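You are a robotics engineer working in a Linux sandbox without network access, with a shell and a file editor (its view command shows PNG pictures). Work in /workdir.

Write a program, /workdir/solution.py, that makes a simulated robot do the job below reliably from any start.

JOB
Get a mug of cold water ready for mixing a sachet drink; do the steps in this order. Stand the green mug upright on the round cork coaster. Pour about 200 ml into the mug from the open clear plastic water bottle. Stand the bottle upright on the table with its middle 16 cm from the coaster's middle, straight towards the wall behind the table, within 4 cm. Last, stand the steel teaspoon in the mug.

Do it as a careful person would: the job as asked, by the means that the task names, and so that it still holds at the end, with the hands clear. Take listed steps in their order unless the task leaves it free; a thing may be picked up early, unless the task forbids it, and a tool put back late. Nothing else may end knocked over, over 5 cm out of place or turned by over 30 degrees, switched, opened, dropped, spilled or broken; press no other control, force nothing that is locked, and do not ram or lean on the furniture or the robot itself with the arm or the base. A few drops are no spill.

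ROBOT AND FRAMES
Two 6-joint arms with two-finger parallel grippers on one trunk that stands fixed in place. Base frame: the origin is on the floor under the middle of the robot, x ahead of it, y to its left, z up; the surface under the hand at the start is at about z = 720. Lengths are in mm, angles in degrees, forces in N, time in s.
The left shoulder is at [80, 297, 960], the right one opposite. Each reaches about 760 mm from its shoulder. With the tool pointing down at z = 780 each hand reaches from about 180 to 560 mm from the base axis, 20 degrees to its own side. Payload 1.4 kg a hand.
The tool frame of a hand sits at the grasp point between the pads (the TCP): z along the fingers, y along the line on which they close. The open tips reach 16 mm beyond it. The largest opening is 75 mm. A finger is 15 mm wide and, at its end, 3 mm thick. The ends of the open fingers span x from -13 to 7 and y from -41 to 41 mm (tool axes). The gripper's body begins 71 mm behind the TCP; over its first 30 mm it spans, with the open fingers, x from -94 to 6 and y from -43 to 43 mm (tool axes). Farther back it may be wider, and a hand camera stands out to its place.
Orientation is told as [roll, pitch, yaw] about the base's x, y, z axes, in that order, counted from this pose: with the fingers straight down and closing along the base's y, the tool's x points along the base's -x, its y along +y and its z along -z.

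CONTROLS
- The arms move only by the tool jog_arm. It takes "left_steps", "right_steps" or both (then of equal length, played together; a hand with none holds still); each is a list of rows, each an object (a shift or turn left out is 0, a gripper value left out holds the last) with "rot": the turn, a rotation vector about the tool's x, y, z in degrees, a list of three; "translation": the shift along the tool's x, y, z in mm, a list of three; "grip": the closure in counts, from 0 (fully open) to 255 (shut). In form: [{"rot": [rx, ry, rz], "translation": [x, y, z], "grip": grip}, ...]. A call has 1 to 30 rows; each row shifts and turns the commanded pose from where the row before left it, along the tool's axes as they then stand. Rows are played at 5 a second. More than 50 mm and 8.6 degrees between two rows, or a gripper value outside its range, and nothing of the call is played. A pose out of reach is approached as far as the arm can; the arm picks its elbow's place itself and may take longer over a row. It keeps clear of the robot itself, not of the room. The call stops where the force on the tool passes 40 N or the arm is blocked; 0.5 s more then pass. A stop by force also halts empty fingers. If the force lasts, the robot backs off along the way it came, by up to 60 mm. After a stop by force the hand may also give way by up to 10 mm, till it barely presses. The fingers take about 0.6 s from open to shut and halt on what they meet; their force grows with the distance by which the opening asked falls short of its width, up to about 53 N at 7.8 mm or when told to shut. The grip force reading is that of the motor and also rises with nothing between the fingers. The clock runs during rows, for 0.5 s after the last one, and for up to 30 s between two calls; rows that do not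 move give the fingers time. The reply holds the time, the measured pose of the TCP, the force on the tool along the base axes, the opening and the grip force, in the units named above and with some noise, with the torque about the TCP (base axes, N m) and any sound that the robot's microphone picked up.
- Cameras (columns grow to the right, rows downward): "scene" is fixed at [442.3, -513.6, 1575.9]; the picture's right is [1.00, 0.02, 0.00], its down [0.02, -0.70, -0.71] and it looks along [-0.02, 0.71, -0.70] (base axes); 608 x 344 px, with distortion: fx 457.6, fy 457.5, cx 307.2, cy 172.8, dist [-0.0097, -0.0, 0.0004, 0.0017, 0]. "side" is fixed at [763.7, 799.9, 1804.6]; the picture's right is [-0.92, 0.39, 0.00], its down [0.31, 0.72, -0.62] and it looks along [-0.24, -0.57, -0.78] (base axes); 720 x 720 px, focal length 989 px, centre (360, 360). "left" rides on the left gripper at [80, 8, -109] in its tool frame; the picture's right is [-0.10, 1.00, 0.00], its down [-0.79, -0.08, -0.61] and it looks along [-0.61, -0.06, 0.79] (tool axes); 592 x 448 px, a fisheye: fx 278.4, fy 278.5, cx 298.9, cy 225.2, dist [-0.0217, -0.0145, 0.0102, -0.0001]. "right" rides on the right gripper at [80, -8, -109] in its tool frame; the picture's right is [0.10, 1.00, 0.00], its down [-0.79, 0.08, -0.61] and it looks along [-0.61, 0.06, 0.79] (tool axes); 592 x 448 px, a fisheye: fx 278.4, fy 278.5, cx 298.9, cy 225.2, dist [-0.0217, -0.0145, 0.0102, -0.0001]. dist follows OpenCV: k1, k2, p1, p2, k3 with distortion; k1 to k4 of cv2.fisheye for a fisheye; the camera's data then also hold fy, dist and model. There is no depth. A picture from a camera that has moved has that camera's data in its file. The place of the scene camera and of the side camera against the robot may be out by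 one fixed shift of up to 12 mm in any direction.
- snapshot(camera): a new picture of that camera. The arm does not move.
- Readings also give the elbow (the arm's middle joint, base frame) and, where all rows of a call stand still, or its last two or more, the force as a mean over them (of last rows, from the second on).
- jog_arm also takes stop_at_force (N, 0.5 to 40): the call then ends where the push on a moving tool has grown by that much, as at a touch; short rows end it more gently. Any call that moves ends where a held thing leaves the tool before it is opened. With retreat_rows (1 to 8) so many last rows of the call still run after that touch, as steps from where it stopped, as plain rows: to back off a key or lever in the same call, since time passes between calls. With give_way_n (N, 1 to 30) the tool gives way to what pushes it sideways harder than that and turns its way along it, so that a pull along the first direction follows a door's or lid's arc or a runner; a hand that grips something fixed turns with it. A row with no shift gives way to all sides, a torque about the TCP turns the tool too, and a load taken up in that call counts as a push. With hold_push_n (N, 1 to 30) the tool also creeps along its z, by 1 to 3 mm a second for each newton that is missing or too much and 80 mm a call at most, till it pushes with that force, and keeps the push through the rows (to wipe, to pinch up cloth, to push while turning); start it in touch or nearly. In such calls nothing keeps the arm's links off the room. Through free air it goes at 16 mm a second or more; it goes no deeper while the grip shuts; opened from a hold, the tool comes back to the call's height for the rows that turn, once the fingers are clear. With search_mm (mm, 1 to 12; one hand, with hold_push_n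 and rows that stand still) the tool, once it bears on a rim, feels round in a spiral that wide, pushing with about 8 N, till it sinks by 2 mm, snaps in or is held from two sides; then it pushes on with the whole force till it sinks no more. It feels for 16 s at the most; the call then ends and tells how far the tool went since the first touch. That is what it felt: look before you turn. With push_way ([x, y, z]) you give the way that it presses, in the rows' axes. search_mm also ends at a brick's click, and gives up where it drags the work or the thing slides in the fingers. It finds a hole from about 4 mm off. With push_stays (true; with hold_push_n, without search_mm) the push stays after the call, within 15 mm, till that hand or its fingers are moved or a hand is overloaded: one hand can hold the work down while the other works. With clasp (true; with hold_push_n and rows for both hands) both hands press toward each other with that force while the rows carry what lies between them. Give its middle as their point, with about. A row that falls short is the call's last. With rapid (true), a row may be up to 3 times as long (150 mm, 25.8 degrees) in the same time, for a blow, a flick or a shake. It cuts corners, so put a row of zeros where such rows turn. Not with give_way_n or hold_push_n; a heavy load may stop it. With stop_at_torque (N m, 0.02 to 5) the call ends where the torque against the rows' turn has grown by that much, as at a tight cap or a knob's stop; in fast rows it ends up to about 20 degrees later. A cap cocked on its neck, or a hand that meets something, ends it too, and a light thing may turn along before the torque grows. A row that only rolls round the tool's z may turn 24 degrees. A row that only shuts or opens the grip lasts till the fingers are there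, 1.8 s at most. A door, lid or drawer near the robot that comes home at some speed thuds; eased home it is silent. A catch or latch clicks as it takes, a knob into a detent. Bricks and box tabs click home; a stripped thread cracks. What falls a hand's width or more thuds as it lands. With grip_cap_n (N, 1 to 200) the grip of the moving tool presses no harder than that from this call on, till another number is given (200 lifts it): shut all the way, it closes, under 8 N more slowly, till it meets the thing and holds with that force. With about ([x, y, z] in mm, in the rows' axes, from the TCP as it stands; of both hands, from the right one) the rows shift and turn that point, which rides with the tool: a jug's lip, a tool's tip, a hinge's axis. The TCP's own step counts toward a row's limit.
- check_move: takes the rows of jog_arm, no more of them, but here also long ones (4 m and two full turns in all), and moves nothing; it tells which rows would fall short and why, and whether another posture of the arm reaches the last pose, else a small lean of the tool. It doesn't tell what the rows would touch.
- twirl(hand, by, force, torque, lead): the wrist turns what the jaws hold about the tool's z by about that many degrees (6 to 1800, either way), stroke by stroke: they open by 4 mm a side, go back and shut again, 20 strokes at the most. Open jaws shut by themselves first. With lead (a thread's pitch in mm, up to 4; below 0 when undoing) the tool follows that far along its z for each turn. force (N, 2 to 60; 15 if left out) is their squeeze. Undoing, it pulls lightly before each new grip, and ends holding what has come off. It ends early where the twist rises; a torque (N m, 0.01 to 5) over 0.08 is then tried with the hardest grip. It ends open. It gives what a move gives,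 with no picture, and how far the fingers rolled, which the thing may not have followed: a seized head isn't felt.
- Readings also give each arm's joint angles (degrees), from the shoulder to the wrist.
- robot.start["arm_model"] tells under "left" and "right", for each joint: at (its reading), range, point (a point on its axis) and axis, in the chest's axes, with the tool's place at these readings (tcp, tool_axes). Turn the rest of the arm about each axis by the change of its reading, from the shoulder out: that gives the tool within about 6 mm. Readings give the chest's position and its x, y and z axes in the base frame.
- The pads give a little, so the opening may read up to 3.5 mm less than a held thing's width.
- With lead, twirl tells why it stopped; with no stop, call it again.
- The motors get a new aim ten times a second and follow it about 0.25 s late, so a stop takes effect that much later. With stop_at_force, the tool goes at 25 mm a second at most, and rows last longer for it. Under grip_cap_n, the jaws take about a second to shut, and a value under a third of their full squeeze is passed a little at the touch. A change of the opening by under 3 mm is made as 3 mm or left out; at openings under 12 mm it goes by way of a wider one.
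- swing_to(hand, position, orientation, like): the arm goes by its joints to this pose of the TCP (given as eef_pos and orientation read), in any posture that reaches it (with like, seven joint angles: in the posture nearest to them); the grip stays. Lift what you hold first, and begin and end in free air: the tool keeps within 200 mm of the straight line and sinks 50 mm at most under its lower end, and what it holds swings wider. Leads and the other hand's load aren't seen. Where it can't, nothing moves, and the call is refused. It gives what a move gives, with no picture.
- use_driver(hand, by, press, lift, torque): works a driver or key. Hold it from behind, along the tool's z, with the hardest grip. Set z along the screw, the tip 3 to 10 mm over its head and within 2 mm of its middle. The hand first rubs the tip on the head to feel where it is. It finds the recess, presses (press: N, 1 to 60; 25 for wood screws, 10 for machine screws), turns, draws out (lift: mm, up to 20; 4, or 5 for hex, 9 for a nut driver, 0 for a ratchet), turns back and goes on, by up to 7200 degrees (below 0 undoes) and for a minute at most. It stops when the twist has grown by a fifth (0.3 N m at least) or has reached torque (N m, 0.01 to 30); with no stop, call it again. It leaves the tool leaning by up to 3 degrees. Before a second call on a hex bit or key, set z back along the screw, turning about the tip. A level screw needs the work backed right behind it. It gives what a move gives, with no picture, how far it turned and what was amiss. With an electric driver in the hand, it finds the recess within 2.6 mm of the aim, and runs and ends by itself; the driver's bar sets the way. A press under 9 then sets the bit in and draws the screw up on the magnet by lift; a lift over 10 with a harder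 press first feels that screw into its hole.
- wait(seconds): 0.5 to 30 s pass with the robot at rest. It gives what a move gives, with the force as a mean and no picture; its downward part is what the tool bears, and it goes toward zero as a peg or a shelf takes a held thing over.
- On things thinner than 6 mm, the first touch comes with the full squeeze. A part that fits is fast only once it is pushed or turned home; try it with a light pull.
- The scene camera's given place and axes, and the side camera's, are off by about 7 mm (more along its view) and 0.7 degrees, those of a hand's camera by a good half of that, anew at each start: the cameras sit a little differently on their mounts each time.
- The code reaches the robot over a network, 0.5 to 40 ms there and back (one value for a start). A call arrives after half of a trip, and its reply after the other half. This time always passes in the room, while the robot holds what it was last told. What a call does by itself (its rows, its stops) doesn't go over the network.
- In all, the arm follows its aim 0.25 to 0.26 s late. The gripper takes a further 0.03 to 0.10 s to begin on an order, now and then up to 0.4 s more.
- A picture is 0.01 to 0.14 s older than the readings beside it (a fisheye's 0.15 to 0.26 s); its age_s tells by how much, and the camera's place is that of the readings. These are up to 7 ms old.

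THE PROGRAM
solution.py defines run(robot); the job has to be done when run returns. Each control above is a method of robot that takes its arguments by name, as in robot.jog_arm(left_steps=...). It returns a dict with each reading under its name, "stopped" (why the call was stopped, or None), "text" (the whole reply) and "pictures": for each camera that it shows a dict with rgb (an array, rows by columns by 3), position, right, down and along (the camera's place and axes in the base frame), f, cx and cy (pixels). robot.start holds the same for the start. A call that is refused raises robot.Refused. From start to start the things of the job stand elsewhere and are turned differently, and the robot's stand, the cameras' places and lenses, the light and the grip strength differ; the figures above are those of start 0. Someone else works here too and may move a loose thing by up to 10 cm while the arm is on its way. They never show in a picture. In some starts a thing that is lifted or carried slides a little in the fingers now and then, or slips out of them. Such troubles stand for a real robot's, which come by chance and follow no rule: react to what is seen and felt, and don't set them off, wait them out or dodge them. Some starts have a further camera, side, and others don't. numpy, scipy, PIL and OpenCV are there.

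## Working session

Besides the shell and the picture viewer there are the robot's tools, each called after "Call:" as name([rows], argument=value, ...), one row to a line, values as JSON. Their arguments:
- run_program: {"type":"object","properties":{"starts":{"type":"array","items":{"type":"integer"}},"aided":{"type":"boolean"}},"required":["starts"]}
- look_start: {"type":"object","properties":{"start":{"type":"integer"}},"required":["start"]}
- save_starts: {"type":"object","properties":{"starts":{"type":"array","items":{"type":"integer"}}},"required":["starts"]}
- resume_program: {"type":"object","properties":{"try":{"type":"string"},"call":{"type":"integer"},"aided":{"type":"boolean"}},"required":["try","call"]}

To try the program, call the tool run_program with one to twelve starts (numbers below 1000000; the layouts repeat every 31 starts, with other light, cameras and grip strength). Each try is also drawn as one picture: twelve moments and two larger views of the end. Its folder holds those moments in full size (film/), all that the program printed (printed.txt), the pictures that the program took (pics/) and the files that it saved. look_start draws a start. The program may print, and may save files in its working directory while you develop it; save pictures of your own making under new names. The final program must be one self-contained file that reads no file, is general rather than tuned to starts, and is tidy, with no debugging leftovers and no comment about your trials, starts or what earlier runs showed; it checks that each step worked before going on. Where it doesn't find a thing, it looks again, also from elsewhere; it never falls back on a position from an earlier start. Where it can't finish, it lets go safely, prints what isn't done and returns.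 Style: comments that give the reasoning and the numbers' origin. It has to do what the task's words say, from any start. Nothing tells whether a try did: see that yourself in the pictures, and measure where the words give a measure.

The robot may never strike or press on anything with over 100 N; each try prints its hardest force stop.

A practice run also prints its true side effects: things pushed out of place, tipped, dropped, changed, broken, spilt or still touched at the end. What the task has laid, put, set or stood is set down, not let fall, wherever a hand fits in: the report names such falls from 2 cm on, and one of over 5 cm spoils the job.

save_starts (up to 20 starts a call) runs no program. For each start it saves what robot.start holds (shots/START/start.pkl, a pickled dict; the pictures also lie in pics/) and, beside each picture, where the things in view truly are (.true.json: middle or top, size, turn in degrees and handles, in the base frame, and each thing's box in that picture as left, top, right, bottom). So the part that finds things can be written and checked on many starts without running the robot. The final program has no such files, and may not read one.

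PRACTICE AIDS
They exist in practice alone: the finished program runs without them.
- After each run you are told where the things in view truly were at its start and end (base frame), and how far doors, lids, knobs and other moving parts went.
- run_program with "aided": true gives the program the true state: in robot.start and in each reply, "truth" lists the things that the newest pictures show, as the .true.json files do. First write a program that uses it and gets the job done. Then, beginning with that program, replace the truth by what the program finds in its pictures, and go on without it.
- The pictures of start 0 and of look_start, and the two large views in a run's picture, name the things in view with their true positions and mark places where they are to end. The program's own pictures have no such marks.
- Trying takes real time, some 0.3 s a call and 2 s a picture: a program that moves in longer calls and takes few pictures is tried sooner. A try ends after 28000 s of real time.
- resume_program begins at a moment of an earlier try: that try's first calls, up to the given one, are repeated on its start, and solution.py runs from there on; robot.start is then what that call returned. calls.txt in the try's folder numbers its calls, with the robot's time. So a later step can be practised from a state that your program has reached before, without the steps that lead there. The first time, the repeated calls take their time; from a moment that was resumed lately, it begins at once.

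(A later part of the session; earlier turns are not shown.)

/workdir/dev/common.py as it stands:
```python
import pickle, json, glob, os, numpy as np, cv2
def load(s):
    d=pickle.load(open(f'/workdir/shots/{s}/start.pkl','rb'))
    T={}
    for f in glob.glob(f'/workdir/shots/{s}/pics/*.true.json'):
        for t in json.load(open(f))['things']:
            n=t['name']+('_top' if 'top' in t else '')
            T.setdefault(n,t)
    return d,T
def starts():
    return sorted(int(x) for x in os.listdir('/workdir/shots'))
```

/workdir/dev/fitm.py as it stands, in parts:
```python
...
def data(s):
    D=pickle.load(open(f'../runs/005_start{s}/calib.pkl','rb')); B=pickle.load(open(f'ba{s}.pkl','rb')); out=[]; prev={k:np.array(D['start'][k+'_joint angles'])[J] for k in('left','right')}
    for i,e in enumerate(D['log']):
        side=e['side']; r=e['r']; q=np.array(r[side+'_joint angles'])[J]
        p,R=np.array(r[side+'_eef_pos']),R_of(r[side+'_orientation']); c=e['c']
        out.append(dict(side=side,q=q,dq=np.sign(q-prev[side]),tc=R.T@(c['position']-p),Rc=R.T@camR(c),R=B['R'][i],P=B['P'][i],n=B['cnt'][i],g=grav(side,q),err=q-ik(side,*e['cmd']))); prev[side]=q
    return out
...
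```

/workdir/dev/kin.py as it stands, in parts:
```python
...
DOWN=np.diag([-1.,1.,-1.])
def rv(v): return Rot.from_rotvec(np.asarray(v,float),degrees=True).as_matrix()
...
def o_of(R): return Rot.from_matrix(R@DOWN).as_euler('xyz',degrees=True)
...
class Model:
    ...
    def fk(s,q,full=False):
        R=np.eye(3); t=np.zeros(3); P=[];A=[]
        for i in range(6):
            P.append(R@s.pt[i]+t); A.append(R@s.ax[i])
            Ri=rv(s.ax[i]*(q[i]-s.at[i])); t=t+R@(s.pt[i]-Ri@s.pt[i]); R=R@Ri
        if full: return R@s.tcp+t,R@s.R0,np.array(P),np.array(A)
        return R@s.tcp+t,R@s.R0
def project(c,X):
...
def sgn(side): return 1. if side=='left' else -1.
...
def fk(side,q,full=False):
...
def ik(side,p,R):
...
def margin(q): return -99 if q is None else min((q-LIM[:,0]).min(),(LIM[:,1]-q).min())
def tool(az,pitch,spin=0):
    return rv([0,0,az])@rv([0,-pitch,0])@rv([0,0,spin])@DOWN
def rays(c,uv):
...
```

```bash
cd /workdir/dev; cat > ba2.py <<'E'
from common import *; from kin import *
from fitm import data
import time
np.set_printoptions(precision=2,suppress=True,linewidth=200)
def fkv(side,Q):
    s=sgn(side); r=lambda ax,a:Rot.from_euler(ax,a,degrees=True).as_matrix()
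    R=r('z',-s*Q[:,0]); p=np.array([60,300*s,960.])+R@[20,0,0]
    R=R@r('y',Q[:,1]); p=p+R@[0,0,264]; R=R@r('y',Q[:,2]-90); p=p+R@[245,0,60]
    R=R@r('y',Q[:,3]-90); p=p+R@[0,0,-74]; R=R@r('x',s*(Q[:,4]-90))@r('z',s*Q[:,5])
    return p+R@[-44,0,-166.3],R@DOWN
def solve(E,B,sel,plane=True,intr=True,comp=None,verbose=False,extra=False):
    m=np.isin(B['I'],sel)&np.isin(B['J'],sel); I,Jj,U,V=[B[k][m] for k in 'IJUV']
    Q=np.array([e['q'] for e in E]); G=np.array([e['g'] for e in E]); DQ=np.array([e['dq'] for e in E]); S=np.array([e['side']=='right' for e in E])*1
    tc=np.array([e['tc'] for e in E]); Rc=np.array([e['Rc'] for e in E])
    for k in(0,1): tc[S==k]=tc[S==k].mean(0); Rc[S==k]=Rot.from_matrix(Rc[S==k]).mean().as_matrix()
    def poses(x):
        P=np.zeros((len(E),3)); R=np.zeros((len(E),3,3))
        for k,side in enumerate(('left','right')):
            a=x[15*k:15*k+15]; q=Q[S==k]+a[:6]
            if comp is not None: q=q+G[S==k]*comp[:6]+DQ[S==k]*comp[6:]
            if extra: q=q+G[S==k]*x[30:36]+DQ[S==k]*x[36:42]
            p,Rt=fkv(side,q); P[S==k]=p+Rt@(tc[S==k][0]+a[6:9]); R[S==k]=Rt@rv(a[9:12])@Rc[S==k][0]
        return P,R
    def lens(U,a):
        t=np.arccos(U[:,2]); n=np.hypot(U[:,0],U[:,1]); w=U[:,:2]*(t/n)[:,None]*(1+a[:,:1]/100)+a[:,1:]/278
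        t=np.hypot(*w.T); return np.c_[w*(np.sin(t)/t)[:,None],np.cos(t)]
    def res(x):
        P,R=poses(x); A=x[:30].reshape(2,15)[:,12:]
        u=np.einsum('kij,kj->ki',R[I],lens(U,A[S[I]])); v=np.einsum('kij,kj->ki',R[Jj],lens(V,A[S[Jj]])); b=P[I]-P[Jj]
        e=(np.cross(u,v)*b).sum(1)/np.sqrt((np.cross(u,b)**2).sum(1)+(np.cross(v,b)**2).sum(1))*278
        du=(720-P[I,2])/np.minimum(u[:,2],-.05); dv=(720-P[Jj,2])/np.minimum(v[:,2],-.05)
        d=(P[I]+u*du[:,None]-P[Jj]-v*dv[:,None])
        t=d[:,0]*b[:,0]+d[:,1]*b[:,1]; t=t/np.hypot(b[:,0],b[:,1])/np.hypot(du/np.minimum(u[:,2],-.05),dv/np.minimum(v[:,2],-.05))*278
        return e,t
    sig=np.tile([3]*6+[3]*3+[.3]*3+([1,2,2] if intr else [1e-4]*3),2).astype(float)
    if extra: sig=np.r_[sig,[1]*12]
    x=np.zeros(len(sig))
    for it,sc in enumerate([20,10,5,2,1,1,3,2,1,1,.7,.7,.7]):
        f=(lambda x:np.r_[res(x)]) if it>=6 and plane else (lambda x:res(x)[0])
        r=f(x); Jm=np.array([(f(x+1e-4*np.eye(len(x))[k])-r)/1e-4 for k in range(len(x))]).T
        w=1/(1+(r/sc)**2)**2/1.5**2
        x-=np.linalg.solve((Jm.T*w)@Jm+np.diag(sig**-2),Jm.T@(w*r)+x/sig**2)
    e,t=res(x); return x,np.median(abs(e)),(abs(t)<1).mean(),poses(x),len(I)
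if __name__=='__main__':
  for s in(1,3,4,10):
    E=data(s); B=pickle.load(open(f'ba{s}.pkl','rb')); print(s)
    for kw in(dict(intr=False,plane=False),dict(intr=False),dict(),dict(extra=True)):
        x,m,pl,_,n=solve(E,B,np.arange(44),**kw); print('  ',kw,round(m,3),round(pl,2),'\n      L',x[:15],'\n      R',x[15:30],x[30:])
E
python3 ba2.py
```

```text
1
   {'intr': False, 'plane': False} 0.406 0.58 
      L [ 1.13  1.03 -1.03  2.36  1.64 -4.26  7.35  2.58 -8.15  0.22 -0.14 -0.    0.   -0.   -0.  ] 
      R [ -0.83   0.73  -0.54   3.75   0.19   0.83   4.82   0.89 -18.03  -0.07   0.15  -0.02   0.    -0.     0.  ] []
   {'intr': False} 0.41 0.6 
      L [ 0.94  0.77 -0.27  1.72  1.63 -4.31  8.52  4.41 -7.1   0.34 -0.11 -0.04 -0.   -0.   -0.  ] 
      R [ -0.71   0.71  -0.19   3.4    0.22   0.79   4.73   0.85 -17.99  -0.09   0.18  -0.02   0.    -0.    -0.  ] []
   {} 0.404 0.6 
      L [ 0.99  0.88 -0.34  1.74  1.63 -4.08  7.66  6.06 -9.28 -0.02 -0.3  -0.08 -0.15 -2.55 -1.28] 
      R [ -0.78   0.78  -0.19   3.36   0.23   0.76   3.39   1.07 -17.3   -0.14   0.04  -0.02   0.22  -0.26  -0.96] []
   {'extra': True} 0.327 0.62 
      L [ 1.27  0.08 -1.25  2.5   1.55 -4.01  5.52  4.92 -5.74 -0.15 -0.45 -0.06 -0.59 -2.83 -2.49] 
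      R [ -0.74   0.07  -1.19   4.21   0.17   0.84   2.55   0.29 -12.24  -0.25  -0.2   -0.    -0.26  -0.71  -2.11] [ 0.    0.07  0.13  0.43  1.47  0.   -0.1  -0.06 -0.02 -0.02 -0.02 -0.02]
3
   {'intr': False, 'plane': False} 0.414 0.52 
      L [-2.64  1.2  -0.06 -0.28  1.44 -2.04  1.45 -1.54 -7.77 -0.18 -0.22  0.06  0.   -0.   -0.  ] 
      R [ 1.87  0.79 -0.   -7.25 -2.04  4.22 -1.88  2.71 -0.89  0.2  -0.56 -0.01 -0.    0.   -0.  ] []
   {'intr': False} 0.43 0.59 
      L [-2.91  0.89 -0.44  0.26  1.4  -2.05  1.14  0.24 -7.75 -0.08 -0.18  0.02  0.   -0.   -0.  ] 
      R [ 2.1   0.95 -1.65 -5.7  -1.95  4.17 -3.32  3.   -1.42  0.22 -0.48 -0.02 -0.    0.   -0.  ] []
   {} 0.426 0.6 
      L [-2.85  0.98 -0.54  0.29  1.41 -1.79 -0.66  1.7  -8.66 -0.45 -0.44 -0.02  0.07 -2.73 -1.66] 
      R [ 1.95  1.05 -1.74 -5.65 -1.95  4.18 -3.7   3.29 -4.36  0.22 -0.65 -0.02 -0.35 -0.03 -1.67] []
   {'extra': True} 0.341 0.62 
      L [-2.63  0.07 -0.83  0.68  1.29 -1.81 -2.13  2.48 -6.18 -0.51 -0.56 -0.04 -0.21 -3.18 -2.42] 
      R [ 1.86 -0.23 -1.34 -5.62 -1.91  4.15 -6.24  1.96  0.67  0.04 -0.77  0.01 -0.37 -0.57 -2.27] [ 0.    0.06  0.14  0.08  1.11  0.   -0.11  0.01 -0.03 -0.07 -0.03 -0.04]
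4
   {'intr': False, 'plane': False} 0.365 0.59 
      L [-0.75  1.16 -0.81  3.21  1.01  1.56  3.55 -0.08 -6.37  0.03  0.02 -0.01  0.   -0.    0.  ] 
      R [ 0.28  0.69 -0.82  0.99 -1.76 -2.48  1.39  2.   -5.5   0.15 -0.06 -0.07  0.    0.    0.  ] []
   {'intr': False} 0.371 0.61 
      L [-0.83  0.98 -0.21  2.74  1.    1.55  3.56  0.38 -5.74  0.05  0.11 -0.02 -0.   -0.   -0.  ] 
      R [ 0.3   0.83 -0.31  0.39 -1.73 -2.5   0.65  2.08 -5.87  0.15  0.01 -0.07  0.    0.   -0.  ] []
   {} 0.372 0.62 
      L [-0.81  1.09 -0.34  2.81  1.    1.69  2.67  1.41 -7.59 -0.16 -0.12 -0.04 -0.12 -1.54 -1.53] 
      R [ 0.22  0.9  -0.33  0.36 -1.73 -2.42 -0.9   1.75 -5.23  0.25 -0.14 -0.06  0.23  0.73 -0.97] []
   {'extra': True} 0.322 0.63 
      L [-0.66  0.35  0.4   2.96  0.96  1.68  1.32  1.51 -3.73 -0.07 -0.2  -0.05 -0.46 -0.87 -2.11] 
      R [ 0.28  0.22  0.29  0.62 -1.78 -2.45 -0.41  1.48 -1.33  0.11 -0.22 -0.06 -0.28  0.02 -1.15] [ 0.    0.05 -0.12  0.66  0.92  0.   -0.09 -0.03 -0.02 -0.01 -0.05 -0.04]
10
   {'intr': False, 'plane': False} 0.428 0.55 
      L [ 2.91  0.62  0.23 -4.48  0.15 -0.7   3.25  5.11 -8.34 -0.02 -0.21 -0.1   0.   -0.   -0.  ] 
      R [-4.16  0.72  0.33  2.96 -3.11 -0.9   6.36 -0.25 -8.72 -0.14 -0.09 -0.01  0.    0.    0.  ] []
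   {'intr': False} 0.433 0.57 
      L [ 2.65  0.39  0.53 -4.66  0.14 -0.72  2.58  6.27 -8.47  0.04 -0.11 -0.13  0.   -0.   -0.  ] 
      R [-4.04  0.7  -0.17  3.47 -3.1  -0.93  6.14 -0.12 -8.99 -0.14 -0.09 -0.01  0.    0.    0.  ] []
   {} 0.43 0.57 
      L [ 2.68  0.5   0.3  -4.51  0.15 -0.57  0.8   7.52 -8.2  -0.2  -0.36 -0.16  0.2  -1.96 -1.38] 
      R [-4.17  0.68 -0.14  3.44 -3.1  -0.92  5.86 -0.28 -8.31 -0.12 -0.07 -0.01  0.11  0.2   0.18] []
   {'extra': True} 0.35 0.59 
      L [ 2.89 -0.34 -2.1  -3.38  0.1  -0.61 -0.48  6.51 -4.6  -0.18 -0.49 -0.14 -0.32 -1.54 -2.47] 
      R [-4.05  0.13 -2.54  4.41 -3.1  -0.92  3.97 -0.78 -4.12 -0.33 -0.26  0.   -0.31 -0.76 -1.25] [ 0.    0.06  0.39  0.02  1.34  0.   -0.11 -0.05 -0.04 -0.02 -0.03 -0.03]
```

```bash
cd /workdir/dev; python3 -c "
from common import *; from kin import *
rows=[]
for s in(1,3):
  D=pickle.load(open(f'../runs/005_start{s}/calib.pkl','rb')); ims=[]
  for k in(0,22):
    A=np.array([e['c']['rgb'] for e in D['log'][k:k+8]]); im=np.median(A,0).astype(np.uint8)[:,:,::-1]
    im=(255*(im/255.)**0.6).astype(np.uint8)
    ims.append(cv2.resize(im[160:400,110:490],None,fx=2.4,fy=2.4,interpolation=cv2.INTER_CUBIC))
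  rows.append(np.hstack(ims))
cv2.imwrite('o.png',np.vstack(rows))
"
```

```text
(no output)
```

View /workdir/dev/o.png

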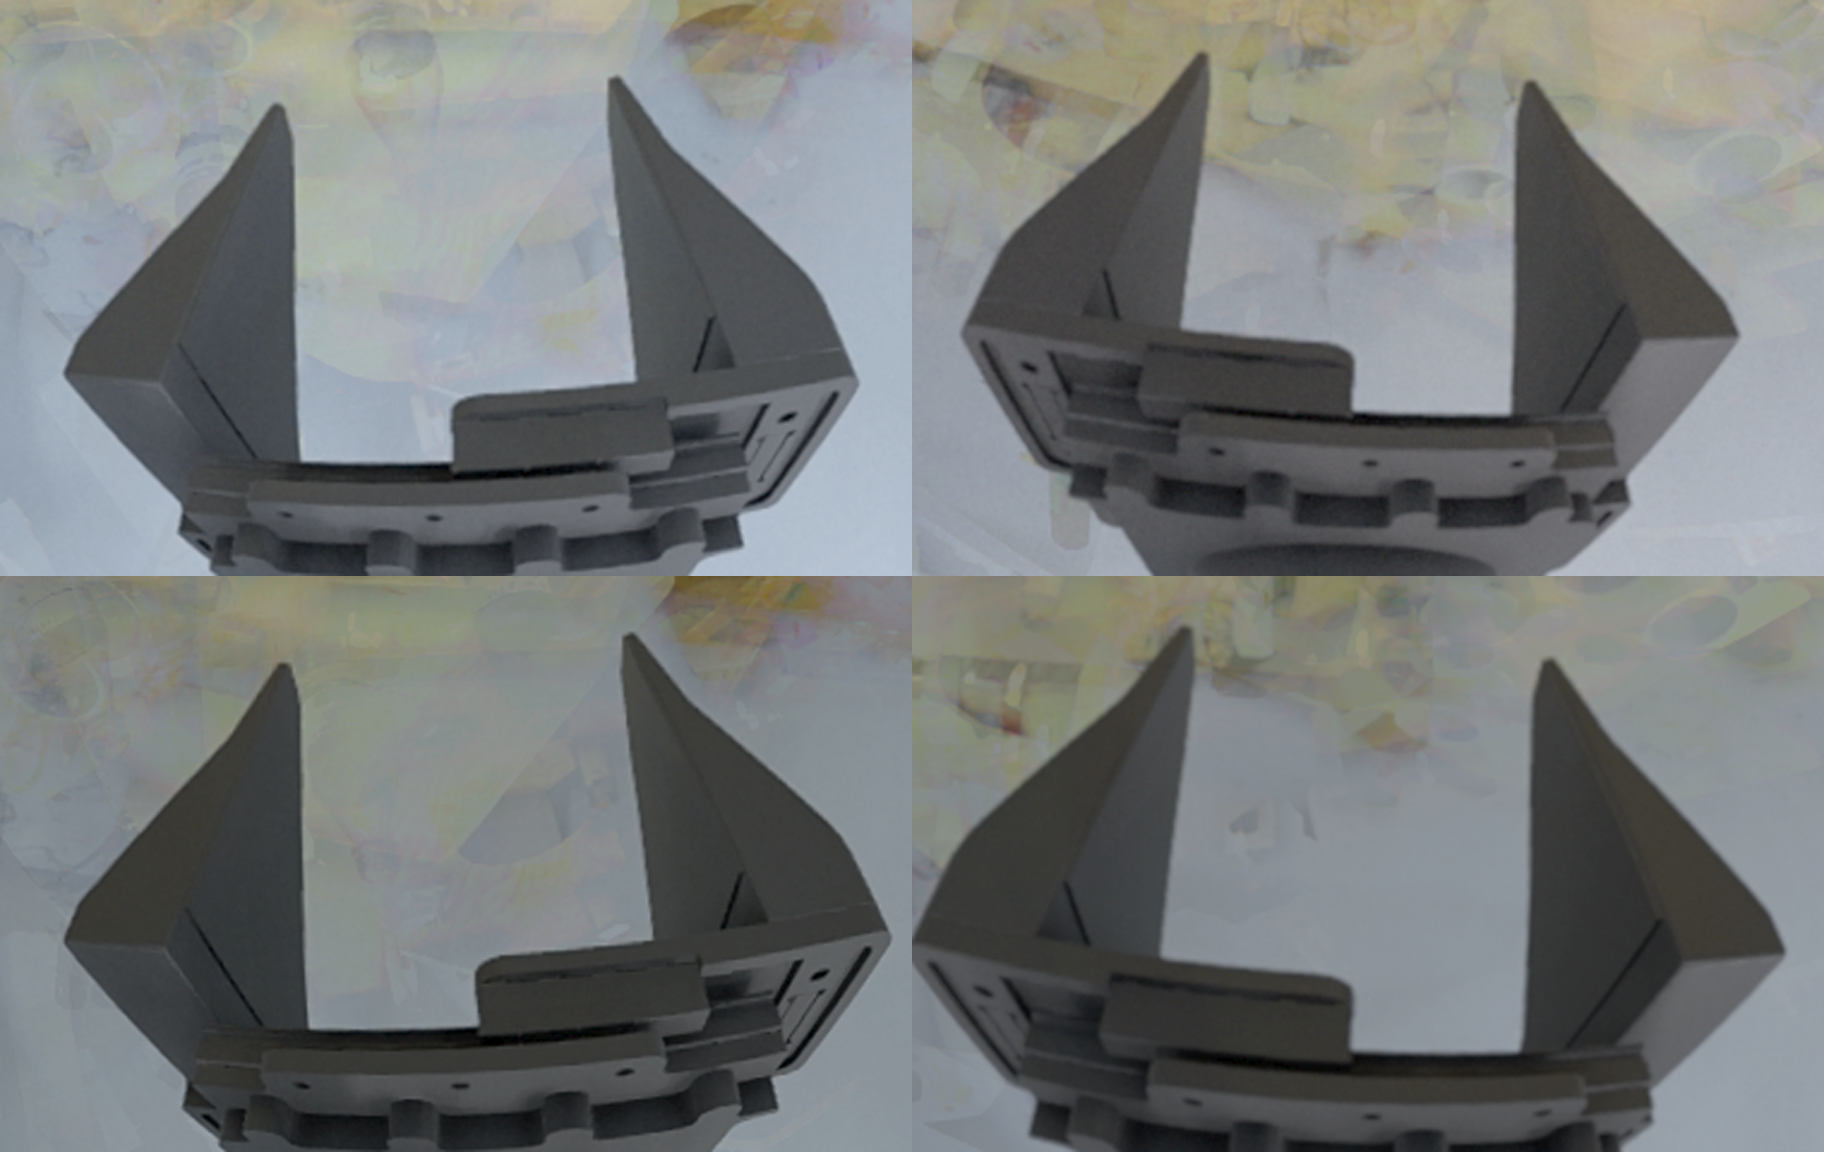

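```bash
cd /workdir/dev; cat > ba3.py <<'E'
from common import *; from kin import *
from fitm import data
from ba2 import fkv
np.set_printoptions(precision=2,suppress=True,linewidth=220)
def tips(ims,guess):
    g=np.percentile([im.max(2) for im in ims],65,axis=0).astype(np.float32); out=[]
    for u,v in np.int32(guess):
        w=cv2.resize(g[v-35:v+45,u-35:u+35],None,fx=4,fy=4,interpolation=cv2.INTER_CUBIC)
        m=(w<(np.percentile(w,3)+np.median(w))/2).astype(np.uint8)
        n,lab,st,_=cv2.connectedComponentsWithStats(m); k=np.bincount(lab[-1],minlength=n)[1:].argmax()+1
        y,x=np.nonzero(lab==k); top=y.min()
        out.append([u-35+(x[y<top+6].mean()+.5)/4-.5,v-35+top/4-.5])
    return np.array(out)
if __name__=='__main__':
  SS=(1,3,4,10); DD=[]
  for s in SS:
    E=data(s); B=pickle.load(open(f'ba{s}.pkl','rb')); D=pickle.load(open(f'../runs/005_start{s}/calib.pkl','rb'))
    S=np.array([e['side']=='right' for e in E])*1; tp=[];tc=[];Rc=[]
    for k in(0,1):
        tc.append(np.mean([e['tc'] for e,a in zip(E,S) if a==k],0)); Rc.append(Rot.from_matrix([e['Rc'] for e,a in zip(E,S) if a==k]).mean().as_matrix())
        c=dict(D['log'][22*k]['c']); c.update(position=tc[k],right=Rc[k][:,0],down=Rc[k][:,1],along=Rc[k][:,2])
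        tp.append(rays(c,tips([e['c']['rgb'] for e in D['log'][22*k:22*k+22]],project(c,[[7,-39,16],[7,39,16]]))))
    sub=np.random.default_rng(0).permutation(len(B['I']))[:6000]
    DD.append(dict(Q=np.array([e['q'] for e in E]),G=np.array([e['g'] for e in E]),DQ=np.array([e['dq'] for e in E]),ER=np.array([e['err'] for e in E]),S=S,tc=tc,Rc=Rc,tp=tp,**{k:B[k][sub] for k in 'IJUV'}))
  print(tc,[o_of(r) for r in Rc])
  def lens(U,a):
    t=np.arccos(U[:,2]); n=np.hypot(U[:,0],U[:,1]); w=U[:,:2]*(t/n)[:,None]*(1+a[...,:1]/100)+a[...,1:]/278
    t=np.hypot(*w.T); return np.c_[w*(np.sin(t)/t)[:,None],np.cos(t)]
  def res(d,x,g):
    S=d['S']; P=np.zeros((44,3)); R=np.zeros((44,3,3)); tr=[]
    for k,side in enumerate(('left','right')):
        a=x[12*k:12*k+12]; m=S==k; q=d['Q'][m]+a[:6]+d['G'][m]*g[:6]+np.tanh(d['G'][m]/.1)*g[6:12]+d['DQ'][m]*g[12:18]+d['ER'][m]*g[24:30]
        p,Rt=fkv(side,q); tc=d['tc'][k]+a[6:9]; Rc=rv(a[9:12])@d['Rc'][k]; P[m]=p+Rt@tc; R[m]=Rt@Rc
        X=(np.array([[g[21]+7,-39-g[22],16+g[23]],[g[21]+7,39+g[22],16+g[23]]])-tc)@Rc; X/=np.linalg.norm(X,axis=1)[:,None]
        tr.append((X-lens(d['tp'][k],g[18:21]))[:,:2].ravel()*278)
    I,Jj=d['I'],d['J']
    u=np.einsum('kij,kj->ki',R[I],lens(d['U'],g[18:21])); v=np.einsum('kij,kj->ki',R[Jj],lens(d['V'],g[18:21])); b=P[I]-P[Jj]
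    e=(np.cross(u,v)*b).sum(1)/np.sqrt((np.cross(u,b)**2).sum(1)+(np.cross(v,b)**2).sum(1))*278
    du=(720-P[I,2])/np.minimum(u[:,2],-.05); dv=(720-P[Jj,2])/np.minimum(v[:,2],-.05)
    dd=(P[I]+u*du[:,None]-P[Jj]-v*dv[:,None])
    t=(dd[:,0]*b[:,0]+dd[:,1]*b[:,1])/np.hypot(b[:,0],b[:,1])/np.hypot(du/np.minimum(u[:,2],-.05),dv/np.minimum(v[:,2],-.05))*278
    return np.r_[e,t,np.concatenate(tr)]
  for name,gs in [('comp+dq',[1]*6+[0]*6+[1]*6+[0]*3+[0]*3+[0]*6),('+tip',[1]*6+[0]*6+[1]*6+[0]*3+[3,.3,.3]+[0]*6),('+play',[1]*18+[0]*3+[3,.3,.3]+[0]*6),('+lens',[1]*21+[3,.3,.3]+[0]*6),('+err',[1]*21+[3,.3,.3]+[1]*6)]:
    sig=np.r_[np.tile([3]*6+[5]*3+[.3]*3,8),np.array(gs)+1e-5]; x=np.zeros(126)
    for it,sc in enumerate([20,10,5,2,3,2,1,1,.7,.7,.7,.7]):
        H=np.diag(sig**-2); gr=x/sig**2; med=[]
        for i,d in enumerate(DD):
            idx=np.r_[24*i:24*i+24,96:126]; y=x[idx]; f=lambda y:res(d,y[:24],y[24:]); r=f(y)
            Jm=np.array([(f(y+1e-4*np.eye(54)[k])-r)/1e-4 for k in range(54)]).T
            w=1/(1+(r/sc)**2)**2/1.5**2; w[-8:]=1/.4**2
            if it<4: w[6000:12000]=0
            H[np.ix_(idx,idx)]+=(Jm.T*w)@Jm; gr[idx]+=Jm.T@(w*r); med.append((np.median(abs(r[:6000])),(abs(r[6000:12000])<1).mean(),abs(r[-8:]).max()))
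        x-=np.linalg.solve(H,gr)
    print(name,np.array(med).ravel()); print('  k',x[96:102],'play',x[102:108],'dq',x[108:114],'lens',x[114:117],'tip',x[117:120],'err',x[120:])
  print(x[:96].reshape(8,12))
E
python3 ba3.py
```

```text
[array([  80.13,    7.17, -109.44]), array([  79.78,   -7.54, -109.92])] [array([-142.24,    0.01,  -84.33]), array([-142.22,    0.01,  -95.53])]
comp+dq [0.35 0.61 0.13 0.38 0.6  0.24 0.33 0.62 0.36 0.36 0.58 0.1 ]
  k [0.   0.05 0.05 0.38 1.15 0.  ] play [ 0.  0. -0.  0.  0.  0.] dq [-0.1  -0.03 -0.03 -0.03 -0.03 -0.04] lens [-0. -0. -0.] tip [-0. -0. -0.] err [ 0.  0. -0.  0.  0. -0.]
+tip [0.35 0.61 0.14 0.37 0.6  0.2  0.32 0.62 0.28 0.36 0.58 0.15]
  k [0.   0.05 0.01 0.37 1.05 0.  ] play [ 0.  0. -0.  0.  0.  0.] dq [-0.1  -0.03 -0.03 -0.03 -0.03 -0.04] lens [-0. -0. -0.] tip [-1.53  0.29 -0.09] err [ 0.  0. -0.  0.  0. -0.]
+play [0.35 0.61 0.15 0.38 0.61 0.21 0.32 0.63 0.28 0.36 0.58 0.16]
  k [0.   0.05 0.02 0.36 0.63 0.  ] play [ 0.   -0.03 -0.11  0.74  0.12  0.  ] dq [-0.1  -0.03 -0.03 -0.03 -0.03 -0.03] lens [-0. -0. -0.] tip [-1.61  0.27 -0.09] err [ 0.  0. -0.  0.  0. -0.]
+lens [0.34 0.61 0.16 0.38 0.61 0.22 0.33 0.63 0.26 0.36 0.59 0.13]
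  k [0.   0.06 0.09 0.37 0.84 0.  ] play [ 0.   -0.04 -0.39  0.77  0.12  0.  ] dq [-0.1  -0.03 -0.02 -0.03 -0.03 -0.03] lens [-0.28 -0.08 -1.15] tip [-2.03  0.42 -0.14] err [ 0.  0. -0.  0.  0. -0.]
+err [0.33 0.62 0.13 0.37 0.61 0.15 0.32 0.63 0.26 0.36 0.59 0.1 ]
  k [0.   0.06 0.1  0.35 0.77 0.  ] play [ 0.   -0.02 -0.45  0.9   0.11  0.  ] dq [-0.05 -0.03 -0.02 -0.02  0.01 -0.03] lens [-0.25 -0.03 -1.14] tip [-2.05  0.48 -0.16] err [0.39 0.02 0.02 0.03 0.16 0.02]
[[  1.39  -0.13  -0.33   1.47   1.49  -4.23   4.71   3.24  -4.33   0.21  -0.15  -0.  ]
 [ -0.84   0.04  -0.49   3.35   0.16   0.98   3.29  -0.64 -12.23  -0.15  -0.07  -0.1 ]
 [ -2.57   0.01  -0.69   0.18   1.31  -1.92  -0.54  -0.85  -3.13  -0.2   -0.32   0.08]
 [  1.95   0.19  -1.48  -6.17  -1.93   4.44  -4.96   0.24   3.69   0.05  -0.67  -0.2 ]
 [ -0.57   0.09  -0.44   2.66   0.93   1.81   0.96   0.44  -1.36  -0.02  -0.03   0.12]
 [  0.3    0.01  -0.5    0.27  -1.77  -2.83  -0.27   2.27  -0.61   0.09  -0.27   0.35]
 [  2.7   -0.62   0.52  -4.84   0.02  -0.62   0.66   4.99  -4.49  -0.08  -0.31  -0.02]
 [ -3.88   0.25  -0.65   3.39  -3.09  -0.85   3.97  -1.3   -3.93  -0.22  -0.28  -0.  ]]
```

```bash
cd /workdir/dev; python3 -c "
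from common import *; from kin import *
from fitm import data
np.set_printoptions(precision=2,suppress=True,linewidth=220)
for s in(1,3,4,10):
  E=data(s); D=pickle.load(open(f'../runs/005_start{s}/calib.pkl','rb'))
  for side in('left','right'):
    ER=np.array([e['err'] for e in E if e['side']==side]); DQ=np.array([e['dq'] for e in E if e['side']==side]); G=np.array([e['g'] for e in E if e['side']==side])
    o=[]
    for j in range(6):
        A=np.c_[DQ[:,j],np.ones(22)]; x=np.linalg.lstsq(A,ER[:,j],rcond=None)[0]; o.append([*x,(A@x-ER[:,j]).std()])
    o=np.array(o); print(s,side[0],'lag',o[:,0],'bias',o[:,1],'sd',o[:,2])
  TA=[]
  for e,l in zip(E,D['log']):
    p,R,P,A=fk(e['side'],e['q'],True); F=np.array(l['r'][e['side']+'_mean force']); M=np.array(l['r'][e['side']+'_moment'])
    TA.append([(np.cross((p-P[j])/1000,F)+M)@A[j] for j in range(6)])
  TA=np.array(TA); ER=np.array([e['err'] for e in E]); print('  kp Nm/deg',(TA*ER).sum(0)/(ER*ER).sum(0),[round(np.corrcoef(TA[:,j],ER[:,j])[0,1],2) for j in range(6)])
"
```

```text
1 l lag [-0.09 -0.45 -0.4  -0.27 -0.21 -0.23] bias [-0.01  0.05  0.03 -0.08  0.08 -0.02] sd [0.15 0.37 0.28 0.25 0.16 0.11]
1 r lag [-0.14 -0.48 -0.32 -0.32 -0.22 -0.26] bias [-0.02  0.04 -0.04 -0.01 -0.01  0.02] sd [0.08 0.16 0.27 0.21 0.17 0.16]
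  kp Nm/deg [ 0.82 -0.45  2.43 -1.43  0.02  0.12] [np.float64(0.49), np.float64(-0.58), np.float64(0.87), np.float64(-0.6), np.float64(0.03), np.float64(0.31)]
3 l lag [-0.05 -0.45 -0.31 -0.23 -0.23 -0.27] bias [-0.01 -0.01  0.03 -0.1   0.1   0.05] sd [0.14 0.24 0.4  0.25 0.17 0.09]
3 r lag [-0.18 -0.38 -0.19 -0.14 -0.23 -0.27] bias [-0.04 -0.07  0.02  0.02 -0.03 -0.06] sd [0.12 0.25 0.44 0.47 0.32 0.3 ]
  kp Nm/deg [ 0.82 -0.34  1.94 -0.67 -0.04  0.13] [np.float64(0.46), np.float64(-0.31), np.float64(0.8), np.float64(-0.33), np.float64(-0.16), np.float64(0.45)]
4 l lag [-0.08 -0.54 -0.36 -0.27 -0.23 -0.23] bias [-0.    0.05 -0.03 -0.02  0.03  0.  ] sd [0.14 0.19 0.31 0.27 0.15 0.14]
4 r lag [-0.13 -0.54 -0.46 -0.33 -0.35 -0.26] bias [-0.   -0.07  0.12 -0.11  0.05 -0.01] sd [0.07 0.17 0.21 0.29 0.19 0.15]
  kp Nm/deg [ 0.46 -0.56  2.23 -1.43  0.08  0.12] [np.float64(0.24), np.float64(-0.66), np.float64(0.87), np.float64(-0.63), np.float64(0.28), np.float64(0.32)]
10 l lag [-0.05 -0.29 -0.2  -0.07 -0.21 -0.23] bias [-0.01  0.12  0.05 -0.04  0.07 -0.  ] sd [0.15 0.41 0.52 0.32 0.22 0.15]
10 r lag [-0.21 -0.58 -0.43 -0.25 -0.26 -0.33] bias [-0.05 -0.06  0.1  -0.07 -0.04 -0.08] sd [0.1  0.18 0.25 0.33 0.16 0.12]
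  kp Nm/deg [ 1.12 -0.54  2.06 -1.38 -0.03  0.11] [np.float64(0.66), np.float64(-0.62), np.float64(0.84), np.float64(-0.54), np.float64(-0.08), np.float64(0.3)]
```

```bash
cd /workdir/dev; cat > design.py <<'E'
from kin import *
np.set_printoptions(precision=2,suppress=True,linewidth=220)
rng=np.random.default_rng(0)
tc=np.array([80,8,-109.]); Rc=Rot.from_matrix(np.c_[[-0.10,1,0],[-.79,-.08,-.61],[-.61,-.06,.79]]).as_matrix()
def cam(q):
    p,R=fk('left',q); M=R@Rc
    return dict(position=p+R@tc,right=M[:,0],down=M[:,1],along=M[:,2],f=278.4,cx=299,cy=225,dist=[-0.0217,-0.0145,0.0102,0],model='fisheye')
gx,gy=np.meshgrid(np.arange(280,780,40),np.arange(-350,480,40)); G=np.c_[gx.ravel(),gy.ravel(),np.full(gx.size,740.)]
mask=np.zeros((448,592),np.uint8); cv2.circle(mask,(299,225),280,1,-1)
cv2.fillPoly(mask,[np.array([[215,190],[240,190],[245,335],[285,315],[360,315],[355,178],[380,178],[480,300],[480,335],[390,448],[210,448],[120,335],[120,300]])],0)
def vis(q):
    uv=project(cam(q),G); ok=(uv[:,0]>5)&(uv[:,0]<586)&(uv[:,1]>5)&(uv[:,1]<442); u=np.int32(uv.clip(0,[591,447])); return ok&(mask[u[:,1],u[:,0]]>0)
def jac(q,pt):
    p,R,P,A=fk('left',q,True); x=p+R@pt; k=np.pi/180
    return np.r_[np.array([np.cross(A[j],x-P[j])*k for j in range(6)]).T,A.T],x,R
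C=[]
while len(C)<2500:
    p=np.array([rng.uniform(230,560),rng.uniform(0,480),rng.uniform(1015,1090)]); R=tool(rng.uniform(-90,50),rng.uniform(-15,55),rng.uniform(-90,90)); q=ik('left',p,R)
    if margin(q)<8: continue
    q=np.round(q); v=vis(q)
    if v.mean()<0.45 or cam(q)['position'][2]<1040 or cam(q)['position'][0]<190: continue
    Jm,x,R=jac(q,tc); Jg=np.zeros((6,3)); Jg[0,0]=Jg[1,1]=1; Jg[:3,2]=np.cross([0,0,1],x-[500,0,0])*np.pi/180; Jg[5,2]=1
    Jr=np.r_[np.zeros((3,3)),R]
    Jf=np.c_[Jm,Jr,Jg]/np.r_[[1.2]*3,[.12]*3][:,None]; C.append((q,Jf.T@Jf,v))
W=[ik('left',np.array(p,float),tool(*a)) for p,a in[([680,0,810],(-25,60,0)),([450,0,830],(-40,20,0)),([450,100,860],(-30,30,90)),([450,100,860],(-30,30,-90)),([450,300,730],(0,0,60)),([580,300,730],(0,25,-30))]]
JW=[jac(q,np.zeros(3))[0] for q in W]
def cost(S):
    H=sum(C[i][1] for i in S)+np.diag(1/np.array([3,.4,.7,3,3,3,.3,.3,.3,3,3,.3])**2); V=np.linalg.inv(H)[:6,:6]
    e=np.mean([np.trace((j@V@j.T)[:3,:3]) for j in JW]); cov=sum(C[i][2]*1 for i in S)
    return np.sqrt(e)+3*(np.maximum(0,4-cov)/4).mean()+1.0*np.mean([1-C[i][2].mean() for i in S]),np.sqrt(e),cov
S=list(range(8))
for it in range(3):
    for k in range(8): S[k]=min(range(len(C)),key=lambda i:cost(S[:k]+[i]+S[k+1:])[0]+(9 if any(abs(C[i][0]-C[j][0]).max()<25 for j in S[:k]+S[k+1:]) else 0))
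    print(cost(S)[:2])
import itertools
park=np.array([-30,-20,100,70,90,0])
def L(o): z=[park]+[C[i][0] for i in o]+[park]; return sum(abs(a-b).max() for a,b in zip(z,z[1:]))
S=min(itertools.permutations(S),key=L); prev=park
for i in S:
    q=C[i][0]; zs=[fk('left',prev+(q-prev)*t)[0][2] for t in np.linspace(0,1,10)]; prev=q
    print(q.astype(int).tolist(),fk('left',q)[0].round(),o_of(fk('left',q)[1]).round(),round(C[i][2].mean(),2),round(min(zs)))
print(cost(S)[2].reshape(gx.shape).T)
E
python3 design.py
```

```text
(np.float64(2.311584847254641), np.float64(2.170559206229))
(np.float64(2.2923819117661948), np.float64(2.141740886125169))
(np.float64(2.2923819117661948), np.float64(2.141740886125169))
[-24, -7, 103, 74, 67, 5] [ 301.  332. 1026.] [-24.  -8.  29.] 0.86 1026
[61, 14, 79, 74, 135, 97] [ 323.    4. 1048.] [-24. -41.  51.] 0.7 1019
[48, 13, 81, 68, 100, 65] [ 310.    6. 1022.] [-13. -16.  20.] 0.84 1022
[54, 23, 65, 76, 116, 31] [ 334.   12. 1037.] [ 14. -27. -23.] 0.79 1022
[-34, 19, 73, 80, 58, -57] [ 392.  455. 1025.] [-11. -31. -22.] 0.94 1021
[-43, -7, 98, 67, 45, -87] [ 349.  452. 1070.] [ 27. -42. -64.] 0.94 1025
[-45, -18, 112, 57, 48, -62] [ 314.  438. 1048.] [ 13. -48. -34.] 0.93 1048
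[8, -51, 130, 54, 94, -81] [ 278.  325. 1065.] [ 47.  -4. -89.] 0.83 1048
[[4 4 4 4 4 4 4 5 4 4 4 4 5 7 7 6 5 5 4 4 3]
 [5 5 5 5 5 5 5 5 6 6 5 5 7 7 7 7 7 5 5 4 4]
 [5 5 5 5 6 6 6 6 6 6 6 6 6 7 7 7 7 7 5 4 4]
 [6 6 7 7 7 6 6 6 6 6 6 7 7 8 7 7 7 7 6 5 4]
 [6 7 7 7 7 7 7 7 7 7 8 7 7 8 8 8 8 8 7 5 5]
 [7 7 7 7 7 7 7 7 7 8 8 8 8 8 8 8 8 8 8 7 4]
 [7 7 7 7 7 7 7 8 8 8 8 8 8 8 8 8 8 8 8 7 6]
 [7 7 7 7 7 8 8 8 8 8 8 8 7 7 8 8 8 8 8 8 6]
 [7 7 8 8 8 8 8 8 8 8 8 8 7 7 7 7 8 8 8 8 7]
 [7 7 8 8 8 8 8 8 8 8 8 8 8 7 7 7 7 8 8 8 8]
 [7 7 7 7 7 7 7 8 8 8 8 8 8 7 7 7 7 7 7 8 8]
 [7 7 7 7 8 7 7 8 8 8 8 8 7 7 7 7 7 7 7 7 7]
 [6 6 6 7 7 6 6 7 7 8 8 8 7 7 7 7 7 7 7 7 7]]
```

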